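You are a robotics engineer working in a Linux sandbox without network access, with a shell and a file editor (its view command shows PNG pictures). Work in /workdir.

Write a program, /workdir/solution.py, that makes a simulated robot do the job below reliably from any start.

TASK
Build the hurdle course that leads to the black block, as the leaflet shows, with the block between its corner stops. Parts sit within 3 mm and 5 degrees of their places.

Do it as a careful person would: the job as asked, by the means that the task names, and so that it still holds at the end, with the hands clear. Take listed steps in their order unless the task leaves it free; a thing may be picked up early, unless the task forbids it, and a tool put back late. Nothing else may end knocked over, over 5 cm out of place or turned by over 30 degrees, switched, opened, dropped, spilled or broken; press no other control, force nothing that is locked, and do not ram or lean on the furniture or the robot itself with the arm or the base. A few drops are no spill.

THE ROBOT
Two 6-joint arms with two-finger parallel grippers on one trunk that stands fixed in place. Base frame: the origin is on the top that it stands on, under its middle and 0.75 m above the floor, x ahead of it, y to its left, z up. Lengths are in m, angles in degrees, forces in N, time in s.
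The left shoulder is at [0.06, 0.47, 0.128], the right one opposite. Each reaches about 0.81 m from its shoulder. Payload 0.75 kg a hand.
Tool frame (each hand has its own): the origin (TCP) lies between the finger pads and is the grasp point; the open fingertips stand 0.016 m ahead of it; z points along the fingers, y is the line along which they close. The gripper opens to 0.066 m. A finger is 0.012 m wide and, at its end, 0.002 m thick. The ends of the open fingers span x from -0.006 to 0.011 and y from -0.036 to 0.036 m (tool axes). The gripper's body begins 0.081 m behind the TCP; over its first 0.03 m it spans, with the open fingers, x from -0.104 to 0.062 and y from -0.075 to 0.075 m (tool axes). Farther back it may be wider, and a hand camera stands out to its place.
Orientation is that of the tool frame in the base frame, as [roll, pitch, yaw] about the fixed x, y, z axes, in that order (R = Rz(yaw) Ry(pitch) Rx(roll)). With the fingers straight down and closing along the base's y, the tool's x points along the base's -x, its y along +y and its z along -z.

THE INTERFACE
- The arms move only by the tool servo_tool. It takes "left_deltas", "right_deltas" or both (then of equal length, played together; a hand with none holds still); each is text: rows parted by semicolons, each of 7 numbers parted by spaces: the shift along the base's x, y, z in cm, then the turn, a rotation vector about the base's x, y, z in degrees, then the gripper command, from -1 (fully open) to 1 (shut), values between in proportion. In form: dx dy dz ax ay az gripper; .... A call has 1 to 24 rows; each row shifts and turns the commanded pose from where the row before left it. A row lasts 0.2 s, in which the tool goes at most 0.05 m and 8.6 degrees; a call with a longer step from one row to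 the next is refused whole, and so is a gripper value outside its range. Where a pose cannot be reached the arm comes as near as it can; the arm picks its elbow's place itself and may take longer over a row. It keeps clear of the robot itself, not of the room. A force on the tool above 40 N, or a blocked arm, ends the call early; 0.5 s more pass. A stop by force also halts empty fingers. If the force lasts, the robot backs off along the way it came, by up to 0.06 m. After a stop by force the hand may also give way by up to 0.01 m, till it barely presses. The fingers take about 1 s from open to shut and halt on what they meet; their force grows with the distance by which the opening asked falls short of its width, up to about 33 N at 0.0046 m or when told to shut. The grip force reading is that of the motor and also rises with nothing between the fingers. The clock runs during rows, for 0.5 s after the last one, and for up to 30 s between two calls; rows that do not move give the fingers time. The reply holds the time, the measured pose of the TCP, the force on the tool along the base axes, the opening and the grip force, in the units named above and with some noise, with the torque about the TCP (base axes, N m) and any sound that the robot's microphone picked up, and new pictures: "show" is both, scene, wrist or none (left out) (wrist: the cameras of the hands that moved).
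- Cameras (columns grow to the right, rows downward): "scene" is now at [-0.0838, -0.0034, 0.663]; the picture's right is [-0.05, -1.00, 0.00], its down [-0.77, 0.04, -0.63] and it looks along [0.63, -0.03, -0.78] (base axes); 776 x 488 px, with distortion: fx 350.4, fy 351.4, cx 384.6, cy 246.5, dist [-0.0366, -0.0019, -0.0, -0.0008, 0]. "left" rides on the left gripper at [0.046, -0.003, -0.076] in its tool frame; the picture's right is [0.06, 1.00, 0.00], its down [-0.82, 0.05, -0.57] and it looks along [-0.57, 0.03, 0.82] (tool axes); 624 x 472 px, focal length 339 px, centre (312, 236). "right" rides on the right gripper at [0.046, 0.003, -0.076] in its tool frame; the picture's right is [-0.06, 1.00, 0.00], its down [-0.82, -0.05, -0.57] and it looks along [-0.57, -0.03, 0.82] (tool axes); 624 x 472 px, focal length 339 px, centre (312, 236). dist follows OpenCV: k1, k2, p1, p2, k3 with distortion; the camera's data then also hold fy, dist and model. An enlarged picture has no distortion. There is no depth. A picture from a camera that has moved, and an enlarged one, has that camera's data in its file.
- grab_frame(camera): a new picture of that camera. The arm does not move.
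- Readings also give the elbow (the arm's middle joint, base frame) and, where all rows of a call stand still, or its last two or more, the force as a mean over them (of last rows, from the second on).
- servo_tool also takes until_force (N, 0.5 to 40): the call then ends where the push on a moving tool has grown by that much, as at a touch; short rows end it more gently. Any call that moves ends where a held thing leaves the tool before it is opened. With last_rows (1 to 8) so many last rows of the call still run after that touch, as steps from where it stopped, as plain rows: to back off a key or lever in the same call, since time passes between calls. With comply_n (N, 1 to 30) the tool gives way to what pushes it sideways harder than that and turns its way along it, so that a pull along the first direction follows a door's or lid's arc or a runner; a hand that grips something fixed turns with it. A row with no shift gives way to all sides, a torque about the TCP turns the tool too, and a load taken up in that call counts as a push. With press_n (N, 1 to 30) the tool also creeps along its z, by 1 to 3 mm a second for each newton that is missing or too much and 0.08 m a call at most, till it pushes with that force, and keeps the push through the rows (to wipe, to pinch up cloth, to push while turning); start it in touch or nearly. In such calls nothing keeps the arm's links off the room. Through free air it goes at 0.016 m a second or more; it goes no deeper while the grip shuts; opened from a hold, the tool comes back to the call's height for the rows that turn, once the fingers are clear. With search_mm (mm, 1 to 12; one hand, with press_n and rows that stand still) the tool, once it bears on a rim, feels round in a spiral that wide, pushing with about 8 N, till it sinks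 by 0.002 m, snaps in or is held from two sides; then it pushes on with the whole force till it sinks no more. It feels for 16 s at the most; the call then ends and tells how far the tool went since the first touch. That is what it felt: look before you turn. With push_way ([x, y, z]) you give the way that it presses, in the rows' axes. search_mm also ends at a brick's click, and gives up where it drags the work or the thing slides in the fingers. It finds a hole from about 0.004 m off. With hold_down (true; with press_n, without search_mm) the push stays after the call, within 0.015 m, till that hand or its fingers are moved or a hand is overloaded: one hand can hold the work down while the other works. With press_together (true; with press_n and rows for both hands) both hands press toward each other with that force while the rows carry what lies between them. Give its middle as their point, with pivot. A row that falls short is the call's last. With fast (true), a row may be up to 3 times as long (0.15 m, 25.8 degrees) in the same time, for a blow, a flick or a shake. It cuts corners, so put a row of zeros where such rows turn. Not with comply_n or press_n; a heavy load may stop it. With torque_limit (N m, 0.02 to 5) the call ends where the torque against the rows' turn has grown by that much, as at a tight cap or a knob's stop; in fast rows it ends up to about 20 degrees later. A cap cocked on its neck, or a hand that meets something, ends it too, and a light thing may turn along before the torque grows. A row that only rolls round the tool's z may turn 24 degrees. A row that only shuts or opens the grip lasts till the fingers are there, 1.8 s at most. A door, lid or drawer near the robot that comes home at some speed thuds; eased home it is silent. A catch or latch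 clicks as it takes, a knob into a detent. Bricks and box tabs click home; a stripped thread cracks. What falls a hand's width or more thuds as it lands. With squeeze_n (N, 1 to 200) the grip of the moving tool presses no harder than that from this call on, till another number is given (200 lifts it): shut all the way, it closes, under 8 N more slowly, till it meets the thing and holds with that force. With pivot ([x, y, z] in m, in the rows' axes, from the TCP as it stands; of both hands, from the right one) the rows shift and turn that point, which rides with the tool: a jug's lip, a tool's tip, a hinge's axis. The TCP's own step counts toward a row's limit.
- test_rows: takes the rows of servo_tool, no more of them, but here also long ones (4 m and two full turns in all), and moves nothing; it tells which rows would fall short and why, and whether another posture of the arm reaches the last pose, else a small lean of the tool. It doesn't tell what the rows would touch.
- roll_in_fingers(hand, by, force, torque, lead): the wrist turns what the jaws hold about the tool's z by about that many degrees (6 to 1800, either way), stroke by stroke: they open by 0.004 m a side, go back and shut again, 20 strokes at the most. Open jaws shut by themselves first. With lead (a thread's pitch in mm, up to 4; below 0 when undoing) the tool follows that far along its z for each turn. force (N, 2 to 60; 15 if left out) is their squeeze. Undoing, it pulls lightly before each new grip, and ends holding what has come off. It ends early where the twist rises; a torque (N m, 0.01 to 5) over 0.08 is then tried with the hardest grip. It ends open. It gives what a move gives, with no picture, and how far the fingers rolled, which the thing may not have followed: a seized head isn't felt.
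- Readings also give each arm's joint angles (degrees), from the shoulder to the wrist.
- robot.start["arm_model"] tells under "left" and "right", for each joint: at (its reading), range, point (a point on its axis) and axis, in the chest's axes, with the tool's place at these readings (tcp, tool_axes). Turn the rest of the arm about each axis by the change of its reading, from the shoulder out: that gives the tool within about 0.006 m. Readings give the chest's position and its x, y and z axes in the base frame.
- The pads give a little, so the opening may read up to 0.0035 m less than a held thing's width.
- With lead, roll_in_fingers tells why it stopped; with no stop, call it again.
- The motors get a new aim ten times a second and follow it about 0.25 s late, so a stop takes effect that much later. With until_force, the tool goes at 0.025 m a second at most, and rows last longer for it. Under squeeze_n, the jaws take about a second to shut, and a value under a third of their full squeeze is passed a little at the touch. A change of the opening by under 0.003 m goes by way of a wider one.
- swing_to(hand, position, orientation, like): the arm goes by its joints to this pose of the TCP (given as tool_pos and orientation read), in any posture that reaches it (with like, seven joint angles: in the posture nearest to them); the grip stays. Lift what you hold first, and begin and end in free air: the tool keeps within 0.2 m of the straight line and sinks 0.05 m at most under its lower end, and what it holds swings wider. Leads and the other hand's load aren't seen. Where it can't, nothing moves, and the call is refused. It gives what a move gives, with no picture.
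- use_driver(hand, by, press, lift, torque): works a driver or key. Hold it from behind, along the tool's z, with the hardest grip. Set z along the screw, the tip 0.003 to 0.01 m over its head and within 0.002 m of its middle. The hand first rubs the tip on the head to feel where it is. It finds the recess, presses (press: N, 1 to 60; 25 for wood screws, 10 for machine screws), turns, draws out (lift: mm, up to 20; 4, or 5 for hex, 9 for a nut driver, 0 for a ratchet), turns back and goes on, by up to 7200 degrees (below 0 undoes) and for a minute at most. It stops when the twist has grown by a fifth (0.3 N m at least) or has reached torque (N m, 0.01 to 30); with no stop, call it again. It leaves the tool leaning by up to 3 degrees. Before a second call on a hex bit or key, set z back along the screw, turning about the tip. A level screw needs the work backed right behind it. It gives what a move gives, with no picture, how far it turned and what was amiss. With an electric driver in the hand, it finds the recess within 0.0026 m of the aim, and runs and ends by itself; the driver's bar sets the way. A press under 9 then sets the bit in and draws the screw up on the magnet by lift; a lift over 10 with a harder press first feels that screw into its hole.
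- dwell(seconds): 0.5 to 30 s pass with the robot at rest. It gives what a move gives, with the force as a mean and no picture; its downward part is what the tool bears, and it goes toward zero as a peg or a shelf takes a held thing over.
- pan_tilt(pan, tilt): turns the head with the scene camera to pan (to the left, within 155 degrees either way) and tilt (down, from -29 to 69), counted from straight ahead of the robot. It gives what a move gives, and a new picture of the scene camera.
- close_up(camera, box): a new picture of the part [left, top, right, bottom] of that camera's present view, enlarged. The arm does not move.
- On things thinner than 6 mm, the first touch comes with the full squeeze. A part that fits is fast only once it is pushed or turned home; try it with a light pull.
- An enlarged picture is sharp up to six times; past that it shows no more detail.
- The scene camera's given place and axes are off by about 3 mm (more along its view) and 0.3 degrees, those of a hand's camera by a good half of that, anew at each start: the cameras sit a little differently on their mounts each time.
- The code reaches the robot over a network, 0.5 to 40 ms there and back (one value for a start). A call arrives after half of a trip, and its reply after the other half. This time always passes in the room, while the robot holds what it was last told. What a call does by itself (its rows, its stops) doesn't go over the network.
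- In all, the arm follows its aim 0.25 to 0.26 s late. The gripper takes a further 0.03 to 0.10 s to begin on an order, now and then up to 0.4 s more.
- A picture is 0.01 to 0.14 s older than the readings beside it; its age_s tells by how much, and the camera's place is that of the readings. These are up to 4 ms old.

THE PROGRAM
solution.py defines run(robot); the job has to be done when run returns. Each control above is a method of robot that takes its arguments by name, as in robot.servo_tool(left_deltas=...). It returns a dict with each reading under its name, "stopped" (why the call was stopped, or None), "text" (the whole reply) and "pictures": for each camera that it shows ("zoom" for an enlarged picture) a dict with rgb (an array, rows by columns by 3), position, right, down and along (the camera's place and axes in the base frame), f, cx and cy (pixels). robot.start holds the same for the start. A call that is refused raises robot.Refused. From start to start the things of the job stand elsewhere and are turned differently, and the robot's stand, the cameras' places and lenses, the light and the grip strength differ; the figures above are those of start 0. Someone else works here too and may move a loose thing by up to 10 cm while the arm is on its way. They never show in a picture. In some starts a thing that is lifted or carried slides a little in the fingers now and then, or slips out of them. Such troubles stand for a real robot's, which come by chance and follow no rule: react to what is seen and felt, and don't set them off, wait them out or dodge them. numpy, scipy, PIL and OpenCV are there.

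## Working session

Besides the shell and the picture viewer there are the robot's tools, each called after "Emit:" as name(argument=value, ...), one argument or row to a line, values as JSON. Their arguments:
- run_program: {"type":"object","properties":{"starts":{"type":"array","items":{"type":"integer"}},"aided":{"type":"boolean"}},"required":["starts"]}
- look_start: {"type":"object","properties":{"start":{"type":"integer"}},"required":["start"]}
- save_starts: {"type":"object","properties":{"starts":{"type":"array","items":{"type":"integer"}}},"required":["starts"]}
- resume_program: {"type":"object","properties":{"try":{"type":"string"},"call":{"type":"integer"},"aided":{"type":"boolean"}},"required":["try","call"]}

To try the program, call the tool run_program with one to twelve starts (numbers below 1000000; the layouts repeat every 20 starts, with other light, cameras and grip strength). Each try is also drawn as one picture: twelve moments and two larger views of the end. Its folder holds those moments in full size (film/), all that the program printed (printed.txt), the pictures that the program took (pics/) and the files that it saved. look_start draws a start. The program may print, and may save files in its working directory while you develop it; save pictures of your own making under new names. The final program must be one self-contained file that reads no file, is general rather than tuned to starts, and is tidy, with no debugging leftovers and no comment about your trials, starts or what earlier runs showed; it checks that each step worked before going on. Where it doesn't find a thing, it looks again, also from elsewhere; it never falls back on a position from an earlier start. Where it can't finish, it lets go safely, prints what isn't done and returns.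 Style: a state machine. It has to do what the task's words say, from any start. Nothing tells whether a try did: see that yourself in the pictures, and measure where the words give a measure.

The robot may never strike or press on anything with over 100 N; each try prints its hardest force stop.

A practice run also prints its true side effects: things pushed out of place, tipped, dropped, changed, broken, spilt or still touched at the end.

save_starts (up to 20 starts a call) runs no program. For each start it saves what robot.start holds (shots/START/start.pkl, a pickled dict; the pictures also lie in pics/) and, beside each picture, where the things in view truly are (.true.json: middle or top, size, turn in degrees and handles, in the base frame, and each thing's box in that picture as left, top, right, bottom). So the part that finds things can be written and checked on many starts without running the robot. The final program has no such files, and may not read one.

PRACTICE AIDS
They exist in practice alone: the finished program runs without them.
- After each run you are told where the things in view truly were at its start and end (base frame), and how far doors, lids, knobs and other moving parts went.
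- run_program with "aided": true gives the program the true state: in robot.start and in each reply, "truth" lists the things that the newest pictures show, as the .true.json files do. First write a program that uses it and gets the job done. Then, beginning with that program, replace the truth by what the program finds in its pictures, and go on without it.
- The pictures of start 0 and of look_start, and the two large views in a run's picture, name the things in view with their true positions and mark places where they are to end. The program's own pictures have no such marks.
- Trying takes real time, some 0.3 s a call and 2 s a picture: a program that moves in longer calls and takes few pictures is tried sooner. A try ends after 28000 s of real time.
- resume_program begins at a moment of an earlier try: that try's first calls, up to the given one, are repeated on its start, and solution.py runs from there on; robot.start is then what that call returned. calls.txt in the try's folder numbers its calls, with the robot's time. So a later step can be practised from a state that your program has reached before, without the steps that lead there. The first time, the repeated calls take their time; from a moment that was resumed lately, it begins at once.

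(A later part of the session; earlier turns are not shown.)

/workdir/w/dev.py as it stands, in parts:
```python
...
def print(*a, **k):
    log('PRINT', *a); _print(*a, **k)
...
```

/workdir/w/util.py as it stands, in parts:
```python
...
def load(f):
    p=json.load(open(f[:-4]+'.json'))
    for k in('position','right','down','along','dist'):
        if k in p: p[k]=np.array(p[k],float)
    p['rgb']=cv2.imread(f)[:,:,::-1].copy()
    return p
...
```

```bash
cd /workdir; grep -v "learn\|  sight" runs/009_start4/log.txt | cut -c1-210 | grep -v "SURVEY -> \|-> SURVEY\|== done\|GRASP ->\|SEAT ->" | sed -n 20,200p
```

```text
[ 161  215]   held [0.76 0.  ] 82 rot[-0.4  0.2 -0.3] mm[-0.   0.1  0.1] sd rot[0.3 1.  0.3] mm[0.1 0.1 0.3] truth e=[-0.4  0.7 -1. ] tilt 1/1 yaw -89.6/-90.0
[ 166  219]   held [0.77 0.  ] 83 rot[-0.2 -0.2 -0. ] mm[ 0.   0.  -0.1] sd rot[0.3 1.  0.3] mm[0.1 0.1 0.3] truth e=[ 0.1  0.5 -1.2] tilt 0/1 yaw -90.0/-90.0
[ 174  227] short 9.66 rot[-0.8  0.5 -0.2] mm[-1.4 -1.7 -9.5]
[ 177  230]   held [0.8 0. ] 86 rot[ 0.1 -1.   0.4] mm[ 0.2 -0.3 -0.6] sd rot[0.3 1.  0.3] mm[0.1 0.1 0.3] truth e=[ 0.8  0.6 -0.6] tilt 1/1 yaw -90.1/-90.0
[ 186  237]   held [0.76 0.  ] 81 rot[-0.1 -0.1  0. ] mm[-0.  0. -0.] sd rot[0.4 1.  0.3] mm[0.2 0.1 0.3] truth e=[-0.2 -0.1 -0.2] tilt 0/2 yaw -90.0/-90.0
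[ 194  244] short 0.45 rot[-0.2 -0.  -0.1] mm[-0.7  0.2 -0.4]
[ 199  248] check 0.99 100 rot[ 0.3 -0.4  1. ] mm[ 0.5  0.8 -0.6]
[ 205  255] CHOOSE -> INSPECT corner stop right cost 0.4 w28 open 44 lean 1 at [ 419. -294.   39.]
[ 208  259]   remeasure True [0.98 0.85] 163 rot[ 0.  -0.6  0.7] mm[-1.  -0.  -0.9] truth e=[ 0.6  0.5 -1.4] tilt 1/0 yaw -89.7/-90.0
[ 208  259] INSPECT -> GRASP corner stop right cost 0.4 w28 open 44 lean 1 at [ 418. -294.   38.]
[ 223  272]   held [0.83 1.  ] 140 rot[0.7 0.3 0.3] mm[ 1.1  0.1 -0.4] sd rot[0.3 0.6 0.2] mm[0.1 0.1 0.2] truth e=[ 0.5  1.1 -0.6] tilt 0/1 yaw -90.3/-90.0
[ 224  276] CARRY -> SEAT corner stop 3 lean 1
[ 226  278]   held [0.78 1.  ] 131 rot[ 0.1 -0.7 -0. ] mm[-0.2  0.1  0.3] sd rot[0.2 0.7 0.2] mm[0.1 0.1 0.3] truth e=[ 0.4  0.4 -0.6] tilt 1/0 yaw -179.3/-179.0
[ 235  287]   held [0.78 0.94] 128 rot[-0.3 -0.1 -0.1] mm[-0.   0.1 -0. ] sd rot[0.3 0.8 0.2] mm[0.1 0.1 0.3] truth e=[ 0.6  0.8 -0.3] tilt 1/1 yaw -179.6/-180.0
[ 243  295] short 1.20 rot[-0.2  0.2 -0.2] mm[-0.9 -0.2 -1.2]
[ 248  301] check 0.99 102 rot[ 0.6 -0.3  0.2] mm[ 0.6  0.2 -0.6]
[ 254  309] CHOOSE -> INSPECT corner stop right cost 0.4 w28 open 44 lean 1 at [ 419. -364.   39.]
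[ 256  314]   remeasure True [0.98 0.88] 151 rot[-0.2 -0.2  0.3] mm[-1.  -0.  -0.8] truth e=[ 0.5  0.4 -1.4] tilt 1/0 yaw -90.0/-90.0
[ 256  314] INSPECT -> GRASP corner stop right cost 0.4 w28 open 44 lean 1 at [ 418. -364.   38.]
[ 273  331]   held [0.79 1.  ] 134 rot[ 0.2 -0.6  0.7] mm[ 0.4  0.3 -0.4] sd rot[0.4 0.4 0.3] mm[0.2 0.1 0.3] truth e=[ 0.7  0.2 -0.9] tilt 1/0 yaw -90.9/-90.0
[ 275  338] CARRY -> SEAT corner stop 2 lean 1
[ 277  340]   held [0.66 0.  ] 72 rot[ 0.   0.5 -0.1] mm[-0.1 -0.1  0.3] sd rot[0.5 0.5 0.4] mm[0.2 0.1 0.4] truth e=[ 0.2  0.6 -1.5] tilt 1/2 yaw 89.7/90.0
[ 286  349]   held [0.63 0.  ] 68 rot[-0.2 -0.3 -0.3] mm[ 0.1  0.1 -0.3] sd rot[0.4 0.5 0.3] mm[0.2 0.1 0.4] truth e=[ 0.4  0.4 -0.4] tilt 0/1 yaw 90.2/91.0
[ 294  358] short 0.06 rot[-0.  -0.   0.2] mm[-0.5  0.4 -0.1]
[ 299  362] check 0.99 89 rot[0.5 0.2 0.4] mm[-0.   0.5 -0.4]
[ 305  370] CHOOSE -> INSPECT block right cost 0.2 w51 open 66 lean 1 at [438. -61.  58.]
[ 308  378]   remeasure True [0.94 0.61] 160 rot[-0.8 -0.1  0.1] mm[-1.1 -1.1 -4.3] truth e=[-0.9 -0.1 -3.9] tilt 1/0 yaw -166.2/-76.0
[ 308  378] INSPECT -> GRASP block right cost 0.2 w51 open 66 lean 1 at [437. -62.  54.]
[ 323  395]   held [0.76 0.42] 87 rot[ 0.9 -0.  -0.1] mm[ 0.2  0.2 -1.2] sd rot[0.3 0.2 0.1] mm[0.2 0.2 0.1] truth e=[-1.8 -0.4 -2.6] tilt 1/0 yaw -165.4/-76.0
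[ 325  404] CARRY -> SEAT block lean 1
[ 327  405]   held [0.77 0.52] 93 rot[ 1.  -0.   0.1] mm[-0.  -0.4  0.1] sd rot[0.1 0.2 0.1] mm[0.2 0.1 0.1] truth e=[ 2.   0.6 -2.4] tilt 1/0 yaw 0.2/90.0
[ 336  414]   held [0.78 0.46] 91 rot[-0.9  0.  -0.1] mm[ 0.   0.4 -0.1] sd rot[0.2 0.2 0.1] mm[0.2 0.1 0.1] truth e=[ 2.1  0.6 -2.9] tilt 1/1 yaw 0.5/90.0
[ 344  422] short 1.22 rot[-0.1 -0.1  0.2] mm[-0.7 -0.9 -1.2]
[ 349  426] check 0.98 82 rot[-0.1  0.1 -0.2] mm[-1.1  1.1 -3.8]
[ 355  434] CHOOSE -> INSPECT blue post left cost 0.1 w18 open 34 lean 0 at [415. 450.  84.]
[ 357  438]   remeasure True [1. 1.] 145 rot[0.2 0.  0. ] mm[-0.3  0.2 -0.4] truth e=[-0.7  0.1 -0.4] tilt 0/0 yaw 0.3/-90.0
[ 357  438] INSPECT -> GRASP blue post left cost 0.1 w18 open 34 lean 0 at [415. 450.  83.]
[ 369  452]   held [0.98 0.98] 106 rot[0.1 0.2 0.2] mm[-0.1 -0.8 -0.6] sd rot[0.1 0.2 0.3] mm[0.2 0.1 0.2] truth e=[-1.3  1.   0.8] tilt 0/0 yaw 0.9/-89.0
[ 371  459] CARRY -> SEAT near blue post lean 0
[ 373  460]   held [1. 1.] 67 rot[-0.1  0.2  0.1] mm[-0.3  0.1  0.3] sd rot[0.1 0.2 0.3] mm[0.2 0.1 0.3] truth e=[ 0.9  0.7 -0.2] tilt 0/0 yaw 0.5/-89.0
[ 382  470]   held [0.93 0.71] 61 rot[-0.1  0.6  0.2] mm[ 0.5 -0.  -0.1] sd rot[0.1 0.2 0.4] mm[0.2 0.1 0.2] truth e=[-0.2  0.1 -0.3] tilt 1/0 yaw 0.0/-90.0
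[ 390  481] short 8.98 rot[0.6 0.3 0.5] mm[-0.3  2.4 -9. ]
[ 393  485]   held [0.98 1.  ] 64 rot[-0.6 -0.1  0.2] mm[-0.5  0.1  0.1] sd rot[0.1 0.2 0.4] mm[0.2 0.1 0.3] truth e=[ 0.1  0.4 -1.2] tilt 1/1 yaw -0.2/-90.0
[ 402  496]   held [0.94 1.  ] 62 rot[ 0.  -0.1 -0.2] mm[ 0.1  0.  -0.1] sd rot[0.1 0.2 0.4] mm[0.2 0.1 0.3] truth e=[ 0.4  0.3 -0.4] tilt 0/0 yaw 0.1/-89.0
[ 410  508] short -0.85 rot[ 0.2 -0.  -0.1] mm[ 0.3 -0.5  0.8]
[ 415  514] check 1.00 59 rot[0.  0.1 0.5] mm[-0.   0.4 -1.3]
[ 421  526] CHOOSE -> INSPECT blue post left cost 0.2 w18 open 34 lean 10 at [345. 450.  84.]
[ 423  530]   remeasure True [0.97 1.  ] 154 rot[ 0.2 -0.1 -0.4] mm[-0.3  0.3 -0.4] truth e=[-0.7  0.3 -0.4] tilt 0/0 yaw 179.6/-90.0
[ 423  530] INSPECT -> GRASP blue post left cost 0.2 w18 open 34 lean 10 at [344. 450.  84.]
[ 435  548]   held [0.8 1. ] 99 rot[ 0.1  0.2 -0. ] mm[-0.2 -0.7 -0.6] sd rot[0.1 0.1 0.5] mm[0.2 0.1 0.2] truth e=[-1.3 -0.1  0.5] tilt 0/0 yaw -179.9/-90.0
[ 436  555] CARRY -> SEAT far blue post lean 11
[ 438  557]   held [0.89 1.  ] 85 rot[-0.1 -0.2  0.3] mm[ 0.1 -0.   0.1] sd rot[0.1 0.2 0.3] mm[0.2 0.1 0.2] truth e=[-0.   0.6 -1. ] tilt 1/1 yaw 179.7/-90.0
[ 447  569]   held [0.88 1.  ] 80 rot[ 0.  -0.   0.4] mm[ 0.1 -0.1  0.1] sd rot[0.1 0.2 0.4] mm[0.2 0.1 0.2] truth e=[ 0.2  0.6 -0.3] tilt 1/1 yaw 179.7/-90.0
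[ 455  582] short 1.21 rot[-0.1 -0.1 -0.1] mm[-0.2 -0.5 -1.2]
[ 460  589] check 1.00 64 rot[ 0.  -0.2  0.5] mm[ 0.8  0.4 -1.9]
[ 466  600] CHOOSE -> INSPECT yellow post left cost 0.1 w18 open 34 lean 0 at [342. 362.  66.]
[ 469  606]   remeasure True [1. 1.] 160 rot[ 0.2 -0.1  0.1] mm[-0.5  0.1 -0.8] truth e=[-1.2  0.1 -0.7] tilt 0/0 yaw -179.7/-90.0
[ 469  607] INSPECT -> GRASP yellow post left cost 0.1 w18 open 34 lean 0 at [342. 362.  66.]
[ 481  624]   held [0.93 0.86] 112 rot[ 0.2 -0.5 -0.1] mm[ 1.3 -0.7  0.8] sd rot[0.1 0.1 0.4] mm[0.1 0.1 0.2] truth e=[-1.3  0.5 -1.1] tilt 1/0 yaw 179.9/-90.0
[ 482  630] CARRY -> SEAT near yellow post lean 1
[ 484  631]   held [0.93 0.  ] 54 rot[0. 0. 0.] mm[-0.2  0.   0.4] sd rot[0.1 0.3 0.4] mm[0.2 0.1 0.3] truth e=[ 0.3 -0.9 -2.9] tilt 0/0 yaw -179.8/-90.0
[ 493  644]   held [0.9 0. ] 53 rot[ 0.1  0.  -0. ] mm[-0.1  0.   0. ] sd rot[0.1 0.3 0.4] mm[0.2 0.1 0.3] truth e=[ 0.1 -0.5 -2.6] tilt 0/1 yaw 179.9/-90.0
[ 501  654] short 8.40 rot[ 0.5  0.1 -0.1] mm[-1.   2.1 -8.4]
[ 504  658]   held [0.86 0.  ] 73 rot[ 0.2  0.7 -0.1] mm[ 0.3 -0.1 -0.4] sd rot[0.1 0.2 0.4] mm[0.2 0.1 0.2] truth e=[-0.2 -0.2 -1.8] tilt 1/1 yaw 179.9/-90.0
[ 513  666]   held [0.85 0.  ] 71 rot[ 0.1 -0.   0.1] mm[ 0. -0.  0.] sd rot[0.1 0.2 0.4] mm[0.2 0.1 0.2] truth e=[-0.3  0.1 -1.6] tilt 0/1 yaw -179.8/-90.0
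[ 521  678] short 9.06 rot[0.8 0.2 0.2] mm[-1.8  2.  -9. ]
[ 524  682]   held [0.82 0.  ] 70 rot[-0.   0.7 -0.1] mm[-0.   0.  -0.1] sd rot[0.1 0.2 0.4] mm[0.2 0.1 0.2] truth e=[ 0.1 -0.1 -2.2] tilt 1/1 yaw -180.0/-90.0
[ 532  691]   held [0.86 0.  ] 72 rot[-0.   0.1 -0.1] mm[ 0.  0. -0.] sd rot[0.1 0.2 0.4] mm[0.2 0.1 0.2] truth e=[-0.6  0.4 -1.6] tilt 0/1 yaw -179.7/-90.0
[ 540  702] short 0.67 rot[-0.1  0.2  0.1] mm[ 0.3 -0.4 -0.7]
[ 545  707] check 1.00 73 rot[ 0.  -0.1  0.1] mm[ 0.3 -0.8 -1.4]
[ 551  716] CHOOSE -> INSPECT yellow post left cost 0.1 w18 open 34 lean 0 at [412. 362.  66.]
[ 554  721]   remeasure True [1. 1.] 162 rot[ 0.2 -0.1  0.2] mm[-0.2  0.2 -0.8] truth e=[-0.9  0.1 -0.8] tilt 0/0 yaw 0.8/-90.0
[ 554  721] INSPECT -> GRASP yellow post left cost 0.1 w18 open 34 lean 0 at [412. 362.  66.]
[ 564  730]   held [0.9  0.68] 111 rot[ 0.1 -0.4 -0.1] mm[ 1.1 -0.7  0.6] sd rot[0.1 0.1 0.4] mm[0.2 0.1 0.2] truth e=[-0.6 -0.2 -1. ] tilt 1/0 yaw 1.2/-90.0
[ 565  733] CARRY -> SEAT far yellow post lean 0
[ 567  734]   held [0.87 0.32] 84 rot[ 0.  -0.2  0.2] mm[ 0.1 -0.1  0.1] sd rot[0.1 0.2 0.4] mm[0.2 0.1 0.2] truth e=[-0.4  0.7 -1.5] tilt 0/0 yaw -0.2/-91.0
[ 576  741]   held [0.88 0.28] 82 rot[-0.  -0.2  0.2] mm[ 0.  -0.  -0.1] sd rot[0.1 0.2 0.4] mm[0.2 0.1 0.2] truth e=[ 0.1 -0.1 -1.5] tilt 0/0 yaw 0.1/-90.0
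[ 584  748] short -0.32 rot[-0.3 -0.1 -0. ] mm[-0.  -0.8  0.3]
[ 589  753] check 1.00 72 rot[0.  0.  0.4] mm[-0.1 -0.1 -1.3]
[ 595  760] CHOOSE -> INSPECT green post left cost 0.2 w18 open 34 lean 10 at [288. 397.  50.]
[ 597  763]   remeasure True [1. 1.] 215 rot[ 0.4 -0.2 -0.3] mm[-0.3  0.6 -1. ] truth e=[-0.8  0.9 -1.3] tilt 1/0 yaw -67.6/-158.0
[ 597  763] INSPECT -> GRASP green post left cost 0.2 w18 open 34 lean 10 at [288. 397.  49.]
[ 610  773]   held [0.98 1.  ] 136 rot[ 0.2 -0.3  0. ] mm[-0.5 -0.6 -0.6] sd rot[0.1 0.2 0.3] mm[0.2 0.1 0.2] truth e=[-0.7  0.3 -0.5] tilt 1/0 yaw -67.7/-158.0
[ 611  776] CARRY -> SEAT near green post lean 10
[ 613  778]   held [0.85 0.  ] 73 rot[0.  0.1 0.1] mm[ 0. -0. -0.] sd rot[0.2 0.3 0.4] mm[0.2 0.1 0.3] truth e=[ 0.2 -0.1  0.1] tilt 0/1 yaw -179.9/90.0
[ 622  784]   held [0.9 0. ] 76 rot[-0.  -1.2 -0.3] mm[0.2 0.  1.4] sd rot[0.2 0.3 0.4] mm[0.2 0.1 0.3] truth e=[ 0.3 -0.4 -2.2] tilt 2/0 yaw -179.5/90.0
[ 630  794] short -0.91 rot[-0.3 -0.   0.1] mm[0.7 0.5 0.9]
[ 635  798] check 1.00 96 rot[-0.4 -0.1 -0.2] mm[-0.1 -0.5 -1.1]
[ 641  805] CHOOSE -> INSPECT green post left cost 0.2 w18 open 34 lean 10 at [410.  68.  42.]
[ 644  810]   remeasure True [1.   0.76] 183 rot[-0.1  0.2  0.2] mm[-0.7 -0.2 -1.1] truth e=[-0.8  0.4 -1.3] tilt 0/0 yaw 142.9/53.0
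[ 644  810] INSPECT -> GRASP green post left cost 0.2 w18 open 34 lean 10 at [410.  68.  41.]
[ 658  821]   held [0.87 0.58] 104 rot[ 0.2 -0.3  0.1] mm[ 0.9 -0.7 -0.7] sd rot[0.2 0.2 0.4] mm[0.2 0.1 0.2] truth e=[-0.7  0.6 -0.8] tilt 1/0 yaw 142.7/53.0
[ 659  823] CARRY -> SEAT far green post lean 10
[ 661  825]   held [0.88 0.61] 90 rot[0.1 0.2 0.1] mm[-0.1 -0.   0.1] sd rot[0.2 0.3 0.4] mm[0.2 0.1 0.3] truth e=[-0.6 -0.  -0.3] tilt 0/0 yaw 179.9/90.0
[ 670  832]   held [0.9 1. ] 96 rot[-0.   0.1 -0. ] mm[-0.  0.  0.] sd rot[0.2 0.3 0.3] mm[0.2 0.1 0.3] truth e=[ 0.3  0.5 -0.4] tilt 0/0 yaw -179.8/90.0
[ 678  841] short -1.21 rot[ 0.1 -0.1 -0.4] mm[-0.3 -0.4  1.2]
[ 683  845] check 0.99 94 rot[-0.5 -0.   0.7] mm[ 0.4 -0.7 -0.9]
[ 689  853] CHOOSE -> INSPECT start cone right cost 2.0 w26 open 42 lean 20 at [ 354. -462.   38.]
[ 691  856]   remeasure True [0.91 0.87] 161 rot[-0.   0.1 -2.9] mm[-0.8 -0.  -0. ] truth e=[ 1.5 -0.  -0.2] tilt 0/0 yaw -139.9/133.0
[ 691  856] INSPECT -> GRASP start cone right cost 2.0 w26 open 42 lean 20 at [ 353. -462.   38.]
[ 703  866]   held [0.8  0.85] 100 rot[-0.1 -0.5 -0.3] mm[ 0.4  0.3 -0.1] sd rot[0.3 0.5 0.6] mm[0.2 0.1 0.3] truth e=[ 1.2  0.1 -0. ] tilt 1/0 yaw -140.2/132.0
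[ 705  871] CARRY -> SEAT start cone lean 20
[ 707  872]   held [0.84 0.  ] 82 rot[-0.   0.1 -0.2] mm[ 0.2  0.  -0.1] sd rot[0.3 0.5 0.6] mm[0.2 0.1 0.3] truth e=[-0.2  0.   0.2] tilt 1/0 yaw 0.8/-87.0
[ 716  879]   held [0.78 0.  ] 76 rot[-0.   0.  -0.1] mm[-0. -0.  0.] sd rot[0.3 0.5 0.6] mm[0.2 0.1 0.3] truth e=[-0.3  0.1  0.3] tilt 0/0 yaw 0.1/-88.0
[ 724  886] short 4.05 rot[ 0.1  0.2 -0. ] mm[-0.7  0.5 -4. ]
[ 727  890]   held [0.84 0.  ] 81 rot[-0.1  0.1 -0.2] mm[-0.   0.   0.1] sd rot[0.3 0.5 0.6] mm[0.2 0.1 0.3] truth e=[-0.4  0.3 -0.2] tilt 0/1 yaw 0.2/-88.0
[ 736  896]   held [0.76 0.  ] 74 rot[-0.  -0.1 -0. ] mm[ 0.1 -0.  -0.1] sd rot[0.3 0.5 0.6] mm[0.2 0.1 0.3] truth e=[-0.8 -0.3 -0.1] tilt 0/1 yaw 0.1/-88.0
[ 744  903] short 0.30 rot[ 0.1 -0.   0.1] mm[-0.4  1.2 -0.3]
[ 749  908] check 1.00 83 rot[-0.4  0.   0.7] mm[-0.1 -0.1 -0.3]
[ 755  917] CHOOSE -> INSPECT bar right cost 1.0 w12 open 28 lean 2 at [ 405. -167.   18.]
[ 758  921]   remeasure True [0.96 0.92] 151 rot[-5.  -1.3  0. ] mm[ 0.   0.  -0.9] truth e=[ 0.2  0.7 -0.7] tilt 7/9 yaw 12.4/-78.0
[ 758  922] INSPECT -> INSPECT bar right cost 6.4 w12 open 19 lean 3 at [ 413. -164.   17.]
[ 761  926]   remeasure True [0.95 0.98] 176 rot[5.2 1.5 0. ] mm[0.2 0.1 1.2] truth e=[0.4 0.7 0.5] tilt 12/9 yaw 12.4/-78.0
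[ 761  926] INSPECT -> INSPECT bar right cost 1.2 w12 open 28 lean 2 at [ 399. -169.   18.]
[ 763  928]   remeasure True [0.95 0.98] 168 rot[ 3.3  0.7 -0. ] mm[-0.   0.1 -0.1] truth e=[0.3 0.9 0.4] tilt 16/9 yaw 12.3/-78.0
[ 763  928] INSPECT -> GRASP bar right cost 2.1 w12 open 28 lean 4 at [ 399. -167.   18.]
[ 781  942]   held [0.82 0.98] 106 rot[-0.5  0.2  0.4] mm[1.3 0.2 0.1] sd rot[0.6 0.2 0.1] mm[0.1 0.1 0.2] truth e=[0.3 0.8 0.6] tilt 15/9 yaw 12.6/-78.0
[ 783  948] CARRY -> SEAT bar on the green posts lean 10
[ 785  950]   held [0.96 1.  ] 101 rot[-0.6 -0.4 -0.1] mm[-0.1 -0.1  0.3] sd rot[0.6 0.2 0.1] mm[0.1 0.1 0.2] truth e=[-0.8  0.1  0.1] tilt 9/14 yaw -179.9/90.0
[ 794  957]   held [0.92 1.  ] 98 rot[-0.4  0.1  0. ] mm[ 0.1  0.1 -0.1] sd rot[0.6 0.2 0.1] mm[0.1 0.1 0.2] truth e=[-0.1  0.3  0.5] tilt 10/13 yaw -180.0/90.0
[ 802  964] short -0.61 rot[-0. -0.  0.] mm[ 0.2 -0.5  0.6]
[ 807  969] check 0.96 74 rot[2.7 0.1 0.1] mm[-0.4 -0.1 -0.2]
[ 813  977] CHOOSE -> INSPECT bar right cost 0.6 w12 open 28 lean 1 at [ 288. -463.   27.]
[ 816  982]   remeasure True [0.95 0.92] 161 rot[  7.  -21.9   0.5] mm[-0.8 -0.7 -0.5] truth e=[ 1.1 -0.2  0.2] tilt 7/9 yaw 106.2/-164.0
[ 816  982] INSPECT -> INSPECT bar right cost 1.2 w12 open 28 lean 3 at [ 282. -450.   26.]
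[ 818  984]   remeasure True [0.95 0.93] 153 rot[  6.8 -23.3   0. ] mm[-0.  -0.  -0.1] truth e=[ 1.1 -0.2  0.1] tilt 18/9 yaw 106.2/-164.0
[ 818  984] INSPECT -> GRASP bar right cost 1.1 w12 open 19 lean 2 at [ 283. -450.   26.]
[ 832  995]   held [0.83 0.94] 97 rot[0.3 0.  0.1] mm[ 0.9  0.4 -0.3] sd rot[0.6 0.2 0.1] mm[0.2 0.1 0.3] truth e=[ 1.  -0.1  0. ] tilt 18/9 yaw 106.1/-164.0
[ 834 1001] CARRY -> SEAT bar on the yellow posts lean 1
[ 836 1002]   held [0.88 0.98] 99 rot[-0.4 -0.6  0.1] mm[-0.5 -0.1  1. ] sd rot[0.6 0.2 0.1] mm[0.2 0.1 0.4] truth e=[ 0.7  0.6 -0.8] tilt 19/7 yaw 0.2/90.0
[ 845 1009]   held [0.84 0.95] 95 rot[-0.4  0.2  0. ] mm[ 0.1  0.  -0.2] sd rot[0.6 0.2 0.1] mm[0.2 0.1 0.4] truth e=[ 0.4  0.2 -0.6] tilt 20/6 yaw -0.0/90.0
[ 853 1015] short 0.27 rot[-0.1 -0.2  0.1] mm[ 0.6 -1.3 -0.3]
[ 858 1020] check 0.96 64 rot[ 2.5 -0.4  0.3] mm[-0.6 -0.2 -1.3]
[ 864 1028] CHOOSE -> INSPECT bar right cost 1.0 w12 open 19 lean 4 at [ 274. -251.   26.]
[ 867 1032]   remeasure True [0.97 0.71] 135 rot[  1.1 -13.3   0.5] mm[-1.  -0.5 -0.4] truth e=[ 0.4 -0.2  0.1] tilt 7/9 yaw -88.2/-178.0
[ 867 1032] INSPECT -> GRASP bar right cost 1.1 w12 open 28 lean 3 at [ 275. -252.   26.]
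[ 880 1042]   held [0.79 1.  ] 94 rot[0.3 0.1 0.1] mm[ 1.   0.4 -0.3] sd rot[0.6 0.2 0.1] mm[0.2 0.1 0.3] truth e=[0.4 0.7 0. ] tilt 7/10 yaw -88.4/-179.0
[ 881 1046] CARRY -> SEAT bar on the blue posts lean 1
[ 883 1047]   held [0.85 0.96] 98 rot[ 0.2 -0.5  0.1] mm[-0.4 -0.1  0.9] sd rot[0.6 0.2 0.1] mm[0.2 0.1 0.4] truth e=[ 0.8  0.9 -0.5] tilt 10/8 yaw -179.9/90.0
[ 892 1055]   held [0.81 0.96] 95 rot[-0.1  0.1  0.1] mm[ 0.1  0.  -0.3] sd rot[0.6 0.2 0.1] mm[0.2 0.1 0.4] truth e=[ 0.8  0.8 -0.4] tilt 10/8 yaw -180.0/90.0
[ 900 1062] short 1.02 rot[-0.1 -0.1  0.1] mm[ 0.2 -0.6 -1. ]
[ 905 1066] check 0.96 65 rot[ 1.  -0.2  0. ] mm[-0.6  0.4 -0.6]
[ 911 1073] CHOOSE -> FINISH bar right cost 1.1 w12 open 28 lean 3 at [ 275. -252.   26.]
[ 911 1073] FINISH -> DONE 
```

```bash
cd /workdir; grep -v "learn\|  sight" runs/009_start1/log.txt | cut -c1-200 | sed 's/ sd rot[^t]*t/ t/' | grep -v "SURVEY -> \|-> SURVEY\|GRASP ->\|SEAT -> REL\|  held\|INSPECT -> GRASP" | sed -n 1,130p
```

```text
[  32   54] SET_UP -> CALIBRATE 
[  74  128] CALIBRATE -> CHOOSE 
[  74  128] == done 0 known 15
[  74  128] CHOOSE -> INSPECT corner stop right cost 0.3 w28 open 44 lean 1 at [ 417. -417.   39.]
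[  76  131]   remeasure True [0.97 0.83] 150 rot[-0.2 -0.3  0.1] mm[0.5 1.  0.2] truth e=[ 2.9  2.2 -0.3] tilt 1/0 yaw -87.3/-88.0
[  91  146] CARRY -> SEAT corner stop 1 lean 1
[ 110  161] short -0.37 rot[ 0.  -0.1 -0.1] mm[ 0.8 -0.6  0.4]
[ 115  164] check 0.97 86 rot[ 0.3 -0.1 -0. ] mm[ 0.4 -0.2 -0.8]
[ 121  171] == done 1 known 15
[ 121  171] CHOOSE -> INSPECT corner stop right cost 0.3 w28 open 44 lean 0 at [ 415. -279.   39.]
[ 124  175]   remeasure True [0.96 0.97] 172 rot[ 0.2 -0.4  0.4] mm[ 0.1  0.8 -0.3] truth e=[ 1.2  1.8 -0.8] tilt 1/0 yaw -87.2/-88.0
[ 138  188] CARRY -> SEAT corner stop 4 lean 1
[ 157  205] short 10.47 rot[-0.7  0.4 -0.1] mm[ -2.3  -3.  -10.4]
[ 177  223] short 9.07 rot[-0.6  0.1 -0.1] mm[ 0.5 -2.5 -9. ]
[ 197  240] short 0.48 rot[ 0.1 -0.1 -0.6] mm[ 0.6 -0.6 -0.5]
[ 202  244] check 0.98 101 rot[0.6 0.  0.5] mm[ 0.4  0.3 -0.7]
[ 208  251] == done 2 known 15
[ 208  252] CHOOSE -> INSPECT corner stop right cost 0.4 w28 open 44 lean 0 at [ 419. -343.   39.]
[ 211  255]   remeasure True [0.99 0.71] 155 rot[ 0.1 -0.2  0.1] mm[ 1.   1.  -0.1] truth e=[ 2.3  1.9 -0.5] tilt 0/0 yaw -87.3/-88.0
[ 224  270] CARRY -> SEAT corner stop 3 lean 0
[ 243  288] short 2.22 rot[ 0.  -0.1  0. ] mm[-1.  -0.6 -2.2]
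[ 257  304] short -0.55 rot[-0.2 -0.   0.1] mm[-0.6 -0.8  0.5]
[ 262  309] check 0.98 102 rot[-0.5 -0.9 -0.4] mm[ 0.2  0.6 -0.4]
[ 268  318] == done 3 known 15
[ 268  334] CHOOSE -> INSPECT corner stop right cost 11.8 w12 open 28 lean 10 at [ 422. -142.   39.]
[ 271  350]   remeasure True [0.99 0.88] 185 rot[-89.1 -55.7 -61.8] mm[  7.5  -2.3 -10. ] truth e=[ 0.3  0.4 -0.6] tilt 39/40 yaw -20.1/-21.0
[ 277  381] == done 3 known 15
[ 277  395] CHOOSE -> SEARCH 
[ 277  395] SEARCH -> CHOOSE 
[ 277  395] == done 3 known 15
[ 277  395] CHOOSE -> INSPECT block right cost 1.1 w51 open 66 lean 20 at [440.  -3.  57.]
[ 280  411]   remeasure True [0.91 0.69] 169 rot[ 0.5 -0.1  0.2] mm[-0.3  0.6 -4.9] truth e=[-0.   1.5 -4.8] tilt 0/0 yaw 177.1/-93.0
[ 300  435] CARRY -> SEAT block lean 18
[ 319  458] short -1.59 rot[0.  0.3 0.3] mm[-1.6  0.1  1.6]
[ 324  463] check 0.95 79 rot[-0.2 -0.2  1.2] mm[-1.2 -0.8 -4.1]
[ 330  472] == done 4 known 15
[ 330  472] CHOOSE -> INSPECT blue post left cost 0.1 w18 open 34 lean 0 at [411. 416.  84.]
[ 332  478]   remeasure True [1. 1.] 147 rot[ 0.2 -0.3  0.1] mm[-0.5  0.2  0.2] truth e=[-2.9  1.3  0.2] tilt 0/0 yaw -10.7/-101.0
[ 349  506] CARRY -> SEAT near blue post lean 1
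[ 368  529] short 2.69 rot[-0.2 -0.1  0.1] mm[ 0.6  0.8 -2.7]
[ 388  557] short 1.63 rot[ 0.1  0.1 -0.1] mm[ 0.2 -0.3 -1.6]
[ 408  584] short -0.55 rot[0.  0.2 0.1] mm[-0.7  0.5  0.6]
[ 413  593] check 1.00 56 rot[-0.  -0.2  0.2] mm[ 0.4 -0.2 -1. ]
[ 419  604] == done 5 known 15
[ 419  604] CHOOSE -> INSPECT blue post left cost 0.2 w18 open 34 lean 10 at [342. 429.  84.]
[ 421  609]   remeasure True [1. 1.] 152 rot[ 0.2 -0.2  0.1] mm[ 0.1  0.1 -0.3] truth e=[-2.3  0.1 -0.3] tilt 0/0 yaw 168.8/-101.0
[ 434  634] CARRY -> SEAT far blue post lean 10
[ 453  656] short -0.82 rot[ 0.2 -0.1 -0. ] mm[-0.4 -0.3  0.8]
[ 458  661] check 1.00 61 rot[ 0.  -0.2  0.5] mm[ 0.3  0.4 -1.6]
[ 464  670] == done 6 known 15
[ 464  671] CHOOSE -> INSPECT yellow post left cost 0.1 w18 open 34 lean 0 at [323. 343.  66.]
[ 467  678]   remeasure True [1. 1.] 157 rot[ 0.2 -0.2  0.3] mm[-0.4  0.1 -0.8] truth e=[-2.7  0.6 -0.7] tilt 0/0 yaw -10.7/-101.0
[ 482  699] CARRY -> SEAT near yellow post lean 0
[ 501  719] short 0.97 rot[-0.  0. -0.] mm[ 0.   0.3 -1. ]
[ 506  724] check 1.00 62 rot[-0.4 -0.1  0.1] mm[-0.1 -0.4 -1.6]
[ 512  731] == done 7 known 15
[ 512  731] CHOOSE -> INSPECT yellow post left cost 0.2 w18 open 34 lean 0 at [392. 330.  66.]
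[ 515  735]   remeasure True [1. 1.] 156 rot[ 0.3 -0.4  0.2] mm[-0.3 -0.2 -0.8] truth e=[-1.6  0.4 -0.8] tilt 0/0 yaw -10.6/-101.0
[ 529  746] CARRY -> SEAT far yellow post lean 1
[ 548  761] short 2.07 rot[0.3 0.4 0. ] mm[-0.7  0.2 -2.1]
[ 568  777] short 3.03 rot[ 0.2  0.1 -0.1] mm[-1.   0.8 -3. ]
[ 588  794] short 0.14 rot[0.4 0.1 0.1] mm[-0.5  0.5 -0.1]
[ 593  799] check 1.00 74 rot[-0.1 -0.1 -0.6] mm[ 0.3 -0.3 -1.3]
[ 599  806] == done 8 known 15
[ 599  807] CHOOSE -> INSPECT green post left cost 0.2 w18 open 34 lean 10 at [191. 268.  50.]
[ 602  810]   remeasure True [1. 1.] 189 rot[-0.1 -0.1  0.3] mm[ 0.5  0.3 -2.2] truth e=[-1.3 -0.3 -2.5] tilt 0/0 yaw 81.0/171.0
[ 618  825] CARRY -> SEAT near green post lean 10
[ 637  842] short -0.65 rot[0.1 0.2 0.1] mm[-0.8  0.4  0.7]
[ 642  846] check 1.00 94 rot[-0.6 -0.1 -0. ] mm[ 0.3  0.  -0.9]
[ 648  853] == done 9 known 15
[ 648  853] CHOOSE -> INSPECT green post right cost 4.4 w18 open 34 lean 40 at [444. -93.  43.]
[ 651  857]   remeasure True [1.   0.61] 184 rot[ 0.5 -0.2 -0.1] mm[-0.   1.  -1.4] truth e=[ 0.9  2.4 -1.7] tilt 1/0 yaw -115.8/-26.0
[ 669  874] CARRY -> SEAT far green post lean 40
[ 674  878] PRINT seat was interrupted: the arm did not get there
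[ 674  878] SEAT -> RECOVER 
[ 675  879] PRINT recover was interrupted: it found no way there; nothing moved
[ 675  879] RECOVER -> RECOVER 
[ 675  879] RECOVER -> CARRY 
[ 678  885] CARRY -> SEAT spot [445. -91.  10.] lean 34
[ 695  900] short 1.65 rot[-0.4  0.1  0.7] mm[-1.7 -0.8 -1.7]
[ 705  911] == done 9 known 15
[ 705  911] CHOOSE -> INSPECT green post right cost 4.4 w18 open 34 lean 40 at [447. -92.  43.]
[ 708  915]   remeasure True [1.   0.51] 173 rot[ 0.5 -0.1 -0.1] mm[-0.2  1.5 -0.9] truth e=[ 1.1  2.2 -1.1] tilt 0/0 yaw -116.4/-27.0
[ 727  935] CARRY -> SEAT far green post lean 42
[ 731  937] PRINT seat was interrupted: the arm did not get there
[ 731  937] SEAT -> RECOVER 
[ 732  939] PRINT recover was interrupted: it found no way there; nothing moved
[ 732  939] RECOVER -> RECOVER 
[ 732  939] RECOVER -> CARRY 
[ 736  942] PRINT carry was interrupted: the arm did not get there
[ 736  942] CARRY -> RECOVER spot [447. -90.  10.] lean 37
[ 738  944] RECOVER -> CARRY 
[ 741  949] CARRY -> SEAT spot [447. -90.  10.] lean 32
[ 758  964] short 1.33 rot[-0.3  0.2  0.3] mm[ 0.3 -0.3 -1.3]
[ 768  976] == done 9 known 15
[ 768  976] CHOOSE -> INSPECT green post right cost 4.4 w18 open 34 lean 40 at [448. -92.  43.]
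[ 771  981]   remeasure True [1.   0.16] 135 rot[ 0.2 -0.  -0.1] mm[ 0.1  2.2 -0.7] truth e=[ 1.1  3.4 -0.9] tilt 0/0 yaw 62.9/-27.0
[ 788  997] CARRY -> SEAT far green post lean 40
[ 803 1008] PRINT seat was interrupted: the arm did not get there
[ 803 1008] SEAT -> RECOVER 
[ 804 1009] PRINT recover was interrupted: it found no way there; nothing moved
[ 804 1009] RECOVER -> RECOVER 
[ 804 1009] RECOVER -> CARRY 
[ 808 1015] CARRY -> SEAT spot [448. -89.  10.] lean 32
[ 825 1030] short 2.58 rot[-0.5 -0.   0.1] mm[ 0.7 -1.8 -2.6]
[ 835 1042] == done 9 known 15
[ 835 1042] CHOOSE -> INSPECT green post right cost 4.4 w18 open 34 lean 40 at [448. -88.  43.]
[ 838 1046]   remeasure True [1.   0.56] 178 rot[ 0.5 -0.2 -0.2] mm[-0.1  1.2 -1.1] truth e=[ 1.1  2.7 -1.4] tilt 1/0 yaw 62.4/-28.0
[ 856 1063] PRINT carry was interrupted: the arm did not get there
[ 856 1063] CARRY -> RECOVER far green post lean 43
[ 858 1065] RECOVER -> CARRY 
[ 862 1071] CARRY -> SEAT spot [448. -87.  10.] lean 33
[ 879 1086] short 1.42 rot[-0.1 -0.1  0.1] mm[-0.5 -0.6 -1.4]
[ 889 1097] == done 9 known 15
[ 889 1097] CHOOSE -> INSPECT green post right cost 4.4 w18 open 34 lean 40 at [449. -88.  43.]
[ 892 1102]   remeasure True [1.   0.48] 172 rot[ 0.2 -0.1 -0.1] mm[ 0.2  1.8 -0.9] truth e=[ 0.8  2.4 -1.2] tilt 0/0 yaw -117.8/-28.0
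[ 906 1117] CARRY -> SEAT far green post lean 40
[ 925 1132] short 6.41 rot[-0.1  0.5  0.1] mm[-1.5 -0.8 -6.4]
[ 945 1150] short -2.70 rot[ 0.   0.2 -0.2] mm[-1.  -0.5  2.7]
[ 950 1154] check 1.00 101 rot[ 0.  -0.4  3.9] mm[ 0.6  0.5 -1. ]
[ 956 1162] == done 10 known 15
[ 956 1163] CHOOSE -> INSPECT start cone right cost 2.1 w26 open 42 lean 20 at [ 262. -469.   30.]
[ 958 1166]   remeasure True [1.  0.8] 151 rot[ -0.2  -0.1 -12.5] mm[0.4 0.2 0.2] truth e=[2.6 0.1 0. ] tilt 0/0 yaw 79.9/-28.0
[ 974 1177] CARRY -> SEAT spot [ 262. -468.   11.] lean 20
[ 988 1187] short 0.94 rot[ 0.2  0.1 -0.1] mm[-1.3  1.8 -0.9]
[ 997 1197] == done 10 known 15
[ 997 1197] CHOOSE -> INSPECT start cone right cost 2.1 w26 open 42 lean 20 at [ 263. -471.   30.]
[ 999 1200]   remeasure True [1.   0.68] 142 rot[-0.4 -0.  -6.5] mm[0.6 0.4 0.5] truth e=[3.  0.2 0.3] tilt 0/0 yaw -24.4/-27.0
[1014 1215] CARRY -> SEAT start cone lean 21
[1033 1232] short 10.57 rot[-0.6  0.2  0.1] mm[ -0.4  -1.6 -10.6]
```

```bash
cd /workdir; cat > w/calls.py <<'E'
import pickle,sys,numpy as np
np.set_printoptions(precision=1,suppress=True,linewidth=200)
d=pickle.load(open(sys.argv[1]+'/calls.pkl','rb')); a,b=int(sys.argv[2]),int(sys.argv[3])
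for n,name,k,r in d['calls']:
    if a<=n<=b:
        side='left' if 'left_deltas' in k or k.get('hand')=='left' else 'right'
        rows=k.get(side+'_deltas')
        if rows:
            R=np.array([[float(x) for x in l.split()] for l in rows.split(';')])
            print(n,name,side,len(R),'sum',R[:,:6].sum(0)*[10,10,10,1,1,1],'g',R[-1,6],{x:y for x,y in k.items() if 'deltas' not in x},'t',r['t'],'pos',np.array(r[side+'_tool_pos'])*1000,'J',np.array(r[side+'_joint angles']),'F',r[side+'_wrist_force'],'w',r[side+'_gripper_width'],r['stopped'])
        else: print(n,name,k if name!='close_up' else '')
        if len(sys.argv)>4: print(r['text'])
E
python w/calls.py runs/009_start1 668 676; python w/calls.py runs/009_start1 674 674 1; python w/calls.py runs/009_start1 802 803 ;  python w/calls.py runs/009_start1 855 856; python w/calls.py runs/009_start1 736 736 1
```

```text
668 servo_tool right 24 sum [-115.7  158.9   82.9  -16.    -5.8  -62.8] g 1.0 {} t 828.4 pos [341.9  60.  171.9] J [ 73.3  49.    0.   31.1 -35.8  90.   72.8] F [-6.9, -24.2, -7.4] w 0.0168 None
669 servo_tool right 5 sum [  8.6  26.6 -94.3   0.3  -0.4  -0. ] g 1.0 {} t 829.9 pos [346.5  85.3  77.6] J [ 73.6  57.9   0.   32.2 -36.5  81.9  79.2] F [-5.8, -16.9, 0.6] w 0.0168 None
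670 close_up 
671 close_up 
672 grab_frame {'camera': 'right'}
673 servo_tool right 4 sum [ 3.3 -2.5 -9.8 -0.6  6.9  0.5] g 1.0 {} t 831.3 pos [350.5  84.8  66.2] J [ 71.5  61.6   0.   24.7 -30.1  85.5  73.7] F [-7.2, -23.4, -2.0] w 0.0168 None
674 servo_tool right 3 sum [-5.1  6.3 21.2  2.8 -0.6  0.3] g 1.0 {} t 832.5 pos [351.   90.9  87.8] J [ 71.5  63.5   0.   16.8 -29.4  88.8  72.5] F [-1.0, -3.3, 1.0] w 0.0168 None
675 servo_tool right 5 sum [ 0.  0. 20.  0.  0.  0.] g 1.0 {} t 834.0 pos [348.3  88.7 106.4] J [ 71.7  63.6   0.   13.1 -29.4  91.8  71. ] F [-0.9, -4.7, 1.1] w 0.0168 None
676 close_up 
674 servo_tool right 3 sum [-5.1  6.3 21.2  2.8 -0.6  0.3] g 1.0 {} t 832.5 pos [351.   90.9  87.8] J [ 71.5  63.5   0.   16.8 -29.4  88.8  72.5] F [-1.0, -3.3, 1.0] w 0.0168 None
t: 832.5
left_tool_pos: [0.1021, 0.7183, 0.2862]
left_orientation: [177.2, 0.1, -119.9]
left_wrist_force: [-0.3, 1.5, 0.1]
left_torque: [0.0, 0.03, -0.05]
left_gripper_width: 0.0661
left_gripper_force: 0.1
left_joint angles: [-78.3, -20.0, 0.0, 99.3, -2.7, 99.7, -18.7]
left_elbow: [0.051, 0.4248, 0.4298]
right_tool_pos: [0.351, 0.0909, 0.0878]
right_orientation: [177.9, 31.2, 176.2]
right_wrist_force: [-1.0, -3.3, 1.0]
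right_torque: [-0.15, -0.02, -0.09]
right_gripper_width: 0.0168
right_gripper_force: 33.3
right_joint angles: [71.5, 63.5, 0.0, 16.8, -29.4, 88.8, 72.5]
right_elbow: [0.1539, -0.1901, 0.2079]
right joints allow a turn about the tool's z of: [100.0, -240.0]
chest position: [0.0001, -0.0001, 0.1279]
chest axes: [[1.0, 0.0, 0.0], [0.0, 1.0, 0.0], [0.0, 0.0, 1.0]]
head pan, tilt: [-0.1, 52.0]
802 servo_tool right 3 sum [ 2.   5.9 33.7  4.2 -1.4 -0.1] g 1.0 {} t 985.4 pos [349.   88.3  71.9] J [ 71.1  61.9   0.   22.4 -27.5  86.2  72.9] F [8.1, 24.4, -1.2] w 0.0168 None
803 servo_tool right 3 sum [ -2.9  -2.5 -29.   -3.3   0.7   0.2] g 1.0 {} t 986.5 pos [348.9  88.1  69.1] J [ 71.1  64.9   0.   17.  -27.6  89.2  71.3] F [-4.1, -12.7, -0.1] w 0.0168 None
855 servo_tool right 24 sum [-118.7  155.7   90.5  -11.1   -6.7  -62.5] g 1.0 {} t 1053.7 pos [339.7  63.  178.2] J [ 74.2  46.2   0.   36.5 -38.6  86.   76.1] F [-7.0, -24.4, -6.0] w 0.0168 None
856 servo_tool right 5 sum [  7.9  26.7 -96.1   0.2  -0.2   0.3] g 1.0 {} t 1055.2 pos [346.1  88.5  85.6] J [ 74.3  55.6   0.   36.5 -39.6  78.6  82.6] F [0.1, 4.3, 4.7] w 0.0168 None
736 servo_tool right 2 sum [ -0.2  -0.1 -29.9   0.    0.   -0. ] g 1.0 {} t 908.2 pos [348.7  87.2 100.1] J [ 72.3  55.    0.   32.4 -32.5  81.   77.7] F [9.0, 28.9, 1.9] w 0.0168 None
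t: 908.2
left_tool_pos: [0.102, 0.7172, 0.2876]
left_orientation: [177.1, 0.4, -119.9]
left_wrist_force: [-0.3, 0.8, 0.0]
left_torque: [0.0, 0.02, -0.04]
left_gripper_width: 0.0661
left_gripper_force: 0.1
left_joint angles: [-78.3, -20.3, 0.0, 99.3, -2.6, 99.7, -18.7]
left_elbow: [0.0499, 0.423, 0.4299]
right_tool_pos: [0.3487, 0.0872, 0.1001]
right_orientation: [175.9, 34.2, 175.2]
right_wrist_force: [9.0, 28.9, 1.9]
right_torque: [-0.21, 0.17, -0.17]
right_gripper_width: 0.0168
right_gripper_force: 33.2
right_joint angles: [72.3, 55.0, 0.0, 32.4, -32.5, 81.0, 77.7]
right_elbow: [0.1451, -0.203, 0.2511]
right joints allow a turn about the tool's z of: [90.0, -250.0]
chest position: [0.0001, -0.0001, 0.1279]
chest axes: [[1.0, 0.0, 0.0], [0.0, 1.0, 0.0], [0.0, 0.0, 1.0]]
head pan, tilt: [-0.1, 52.0]
```

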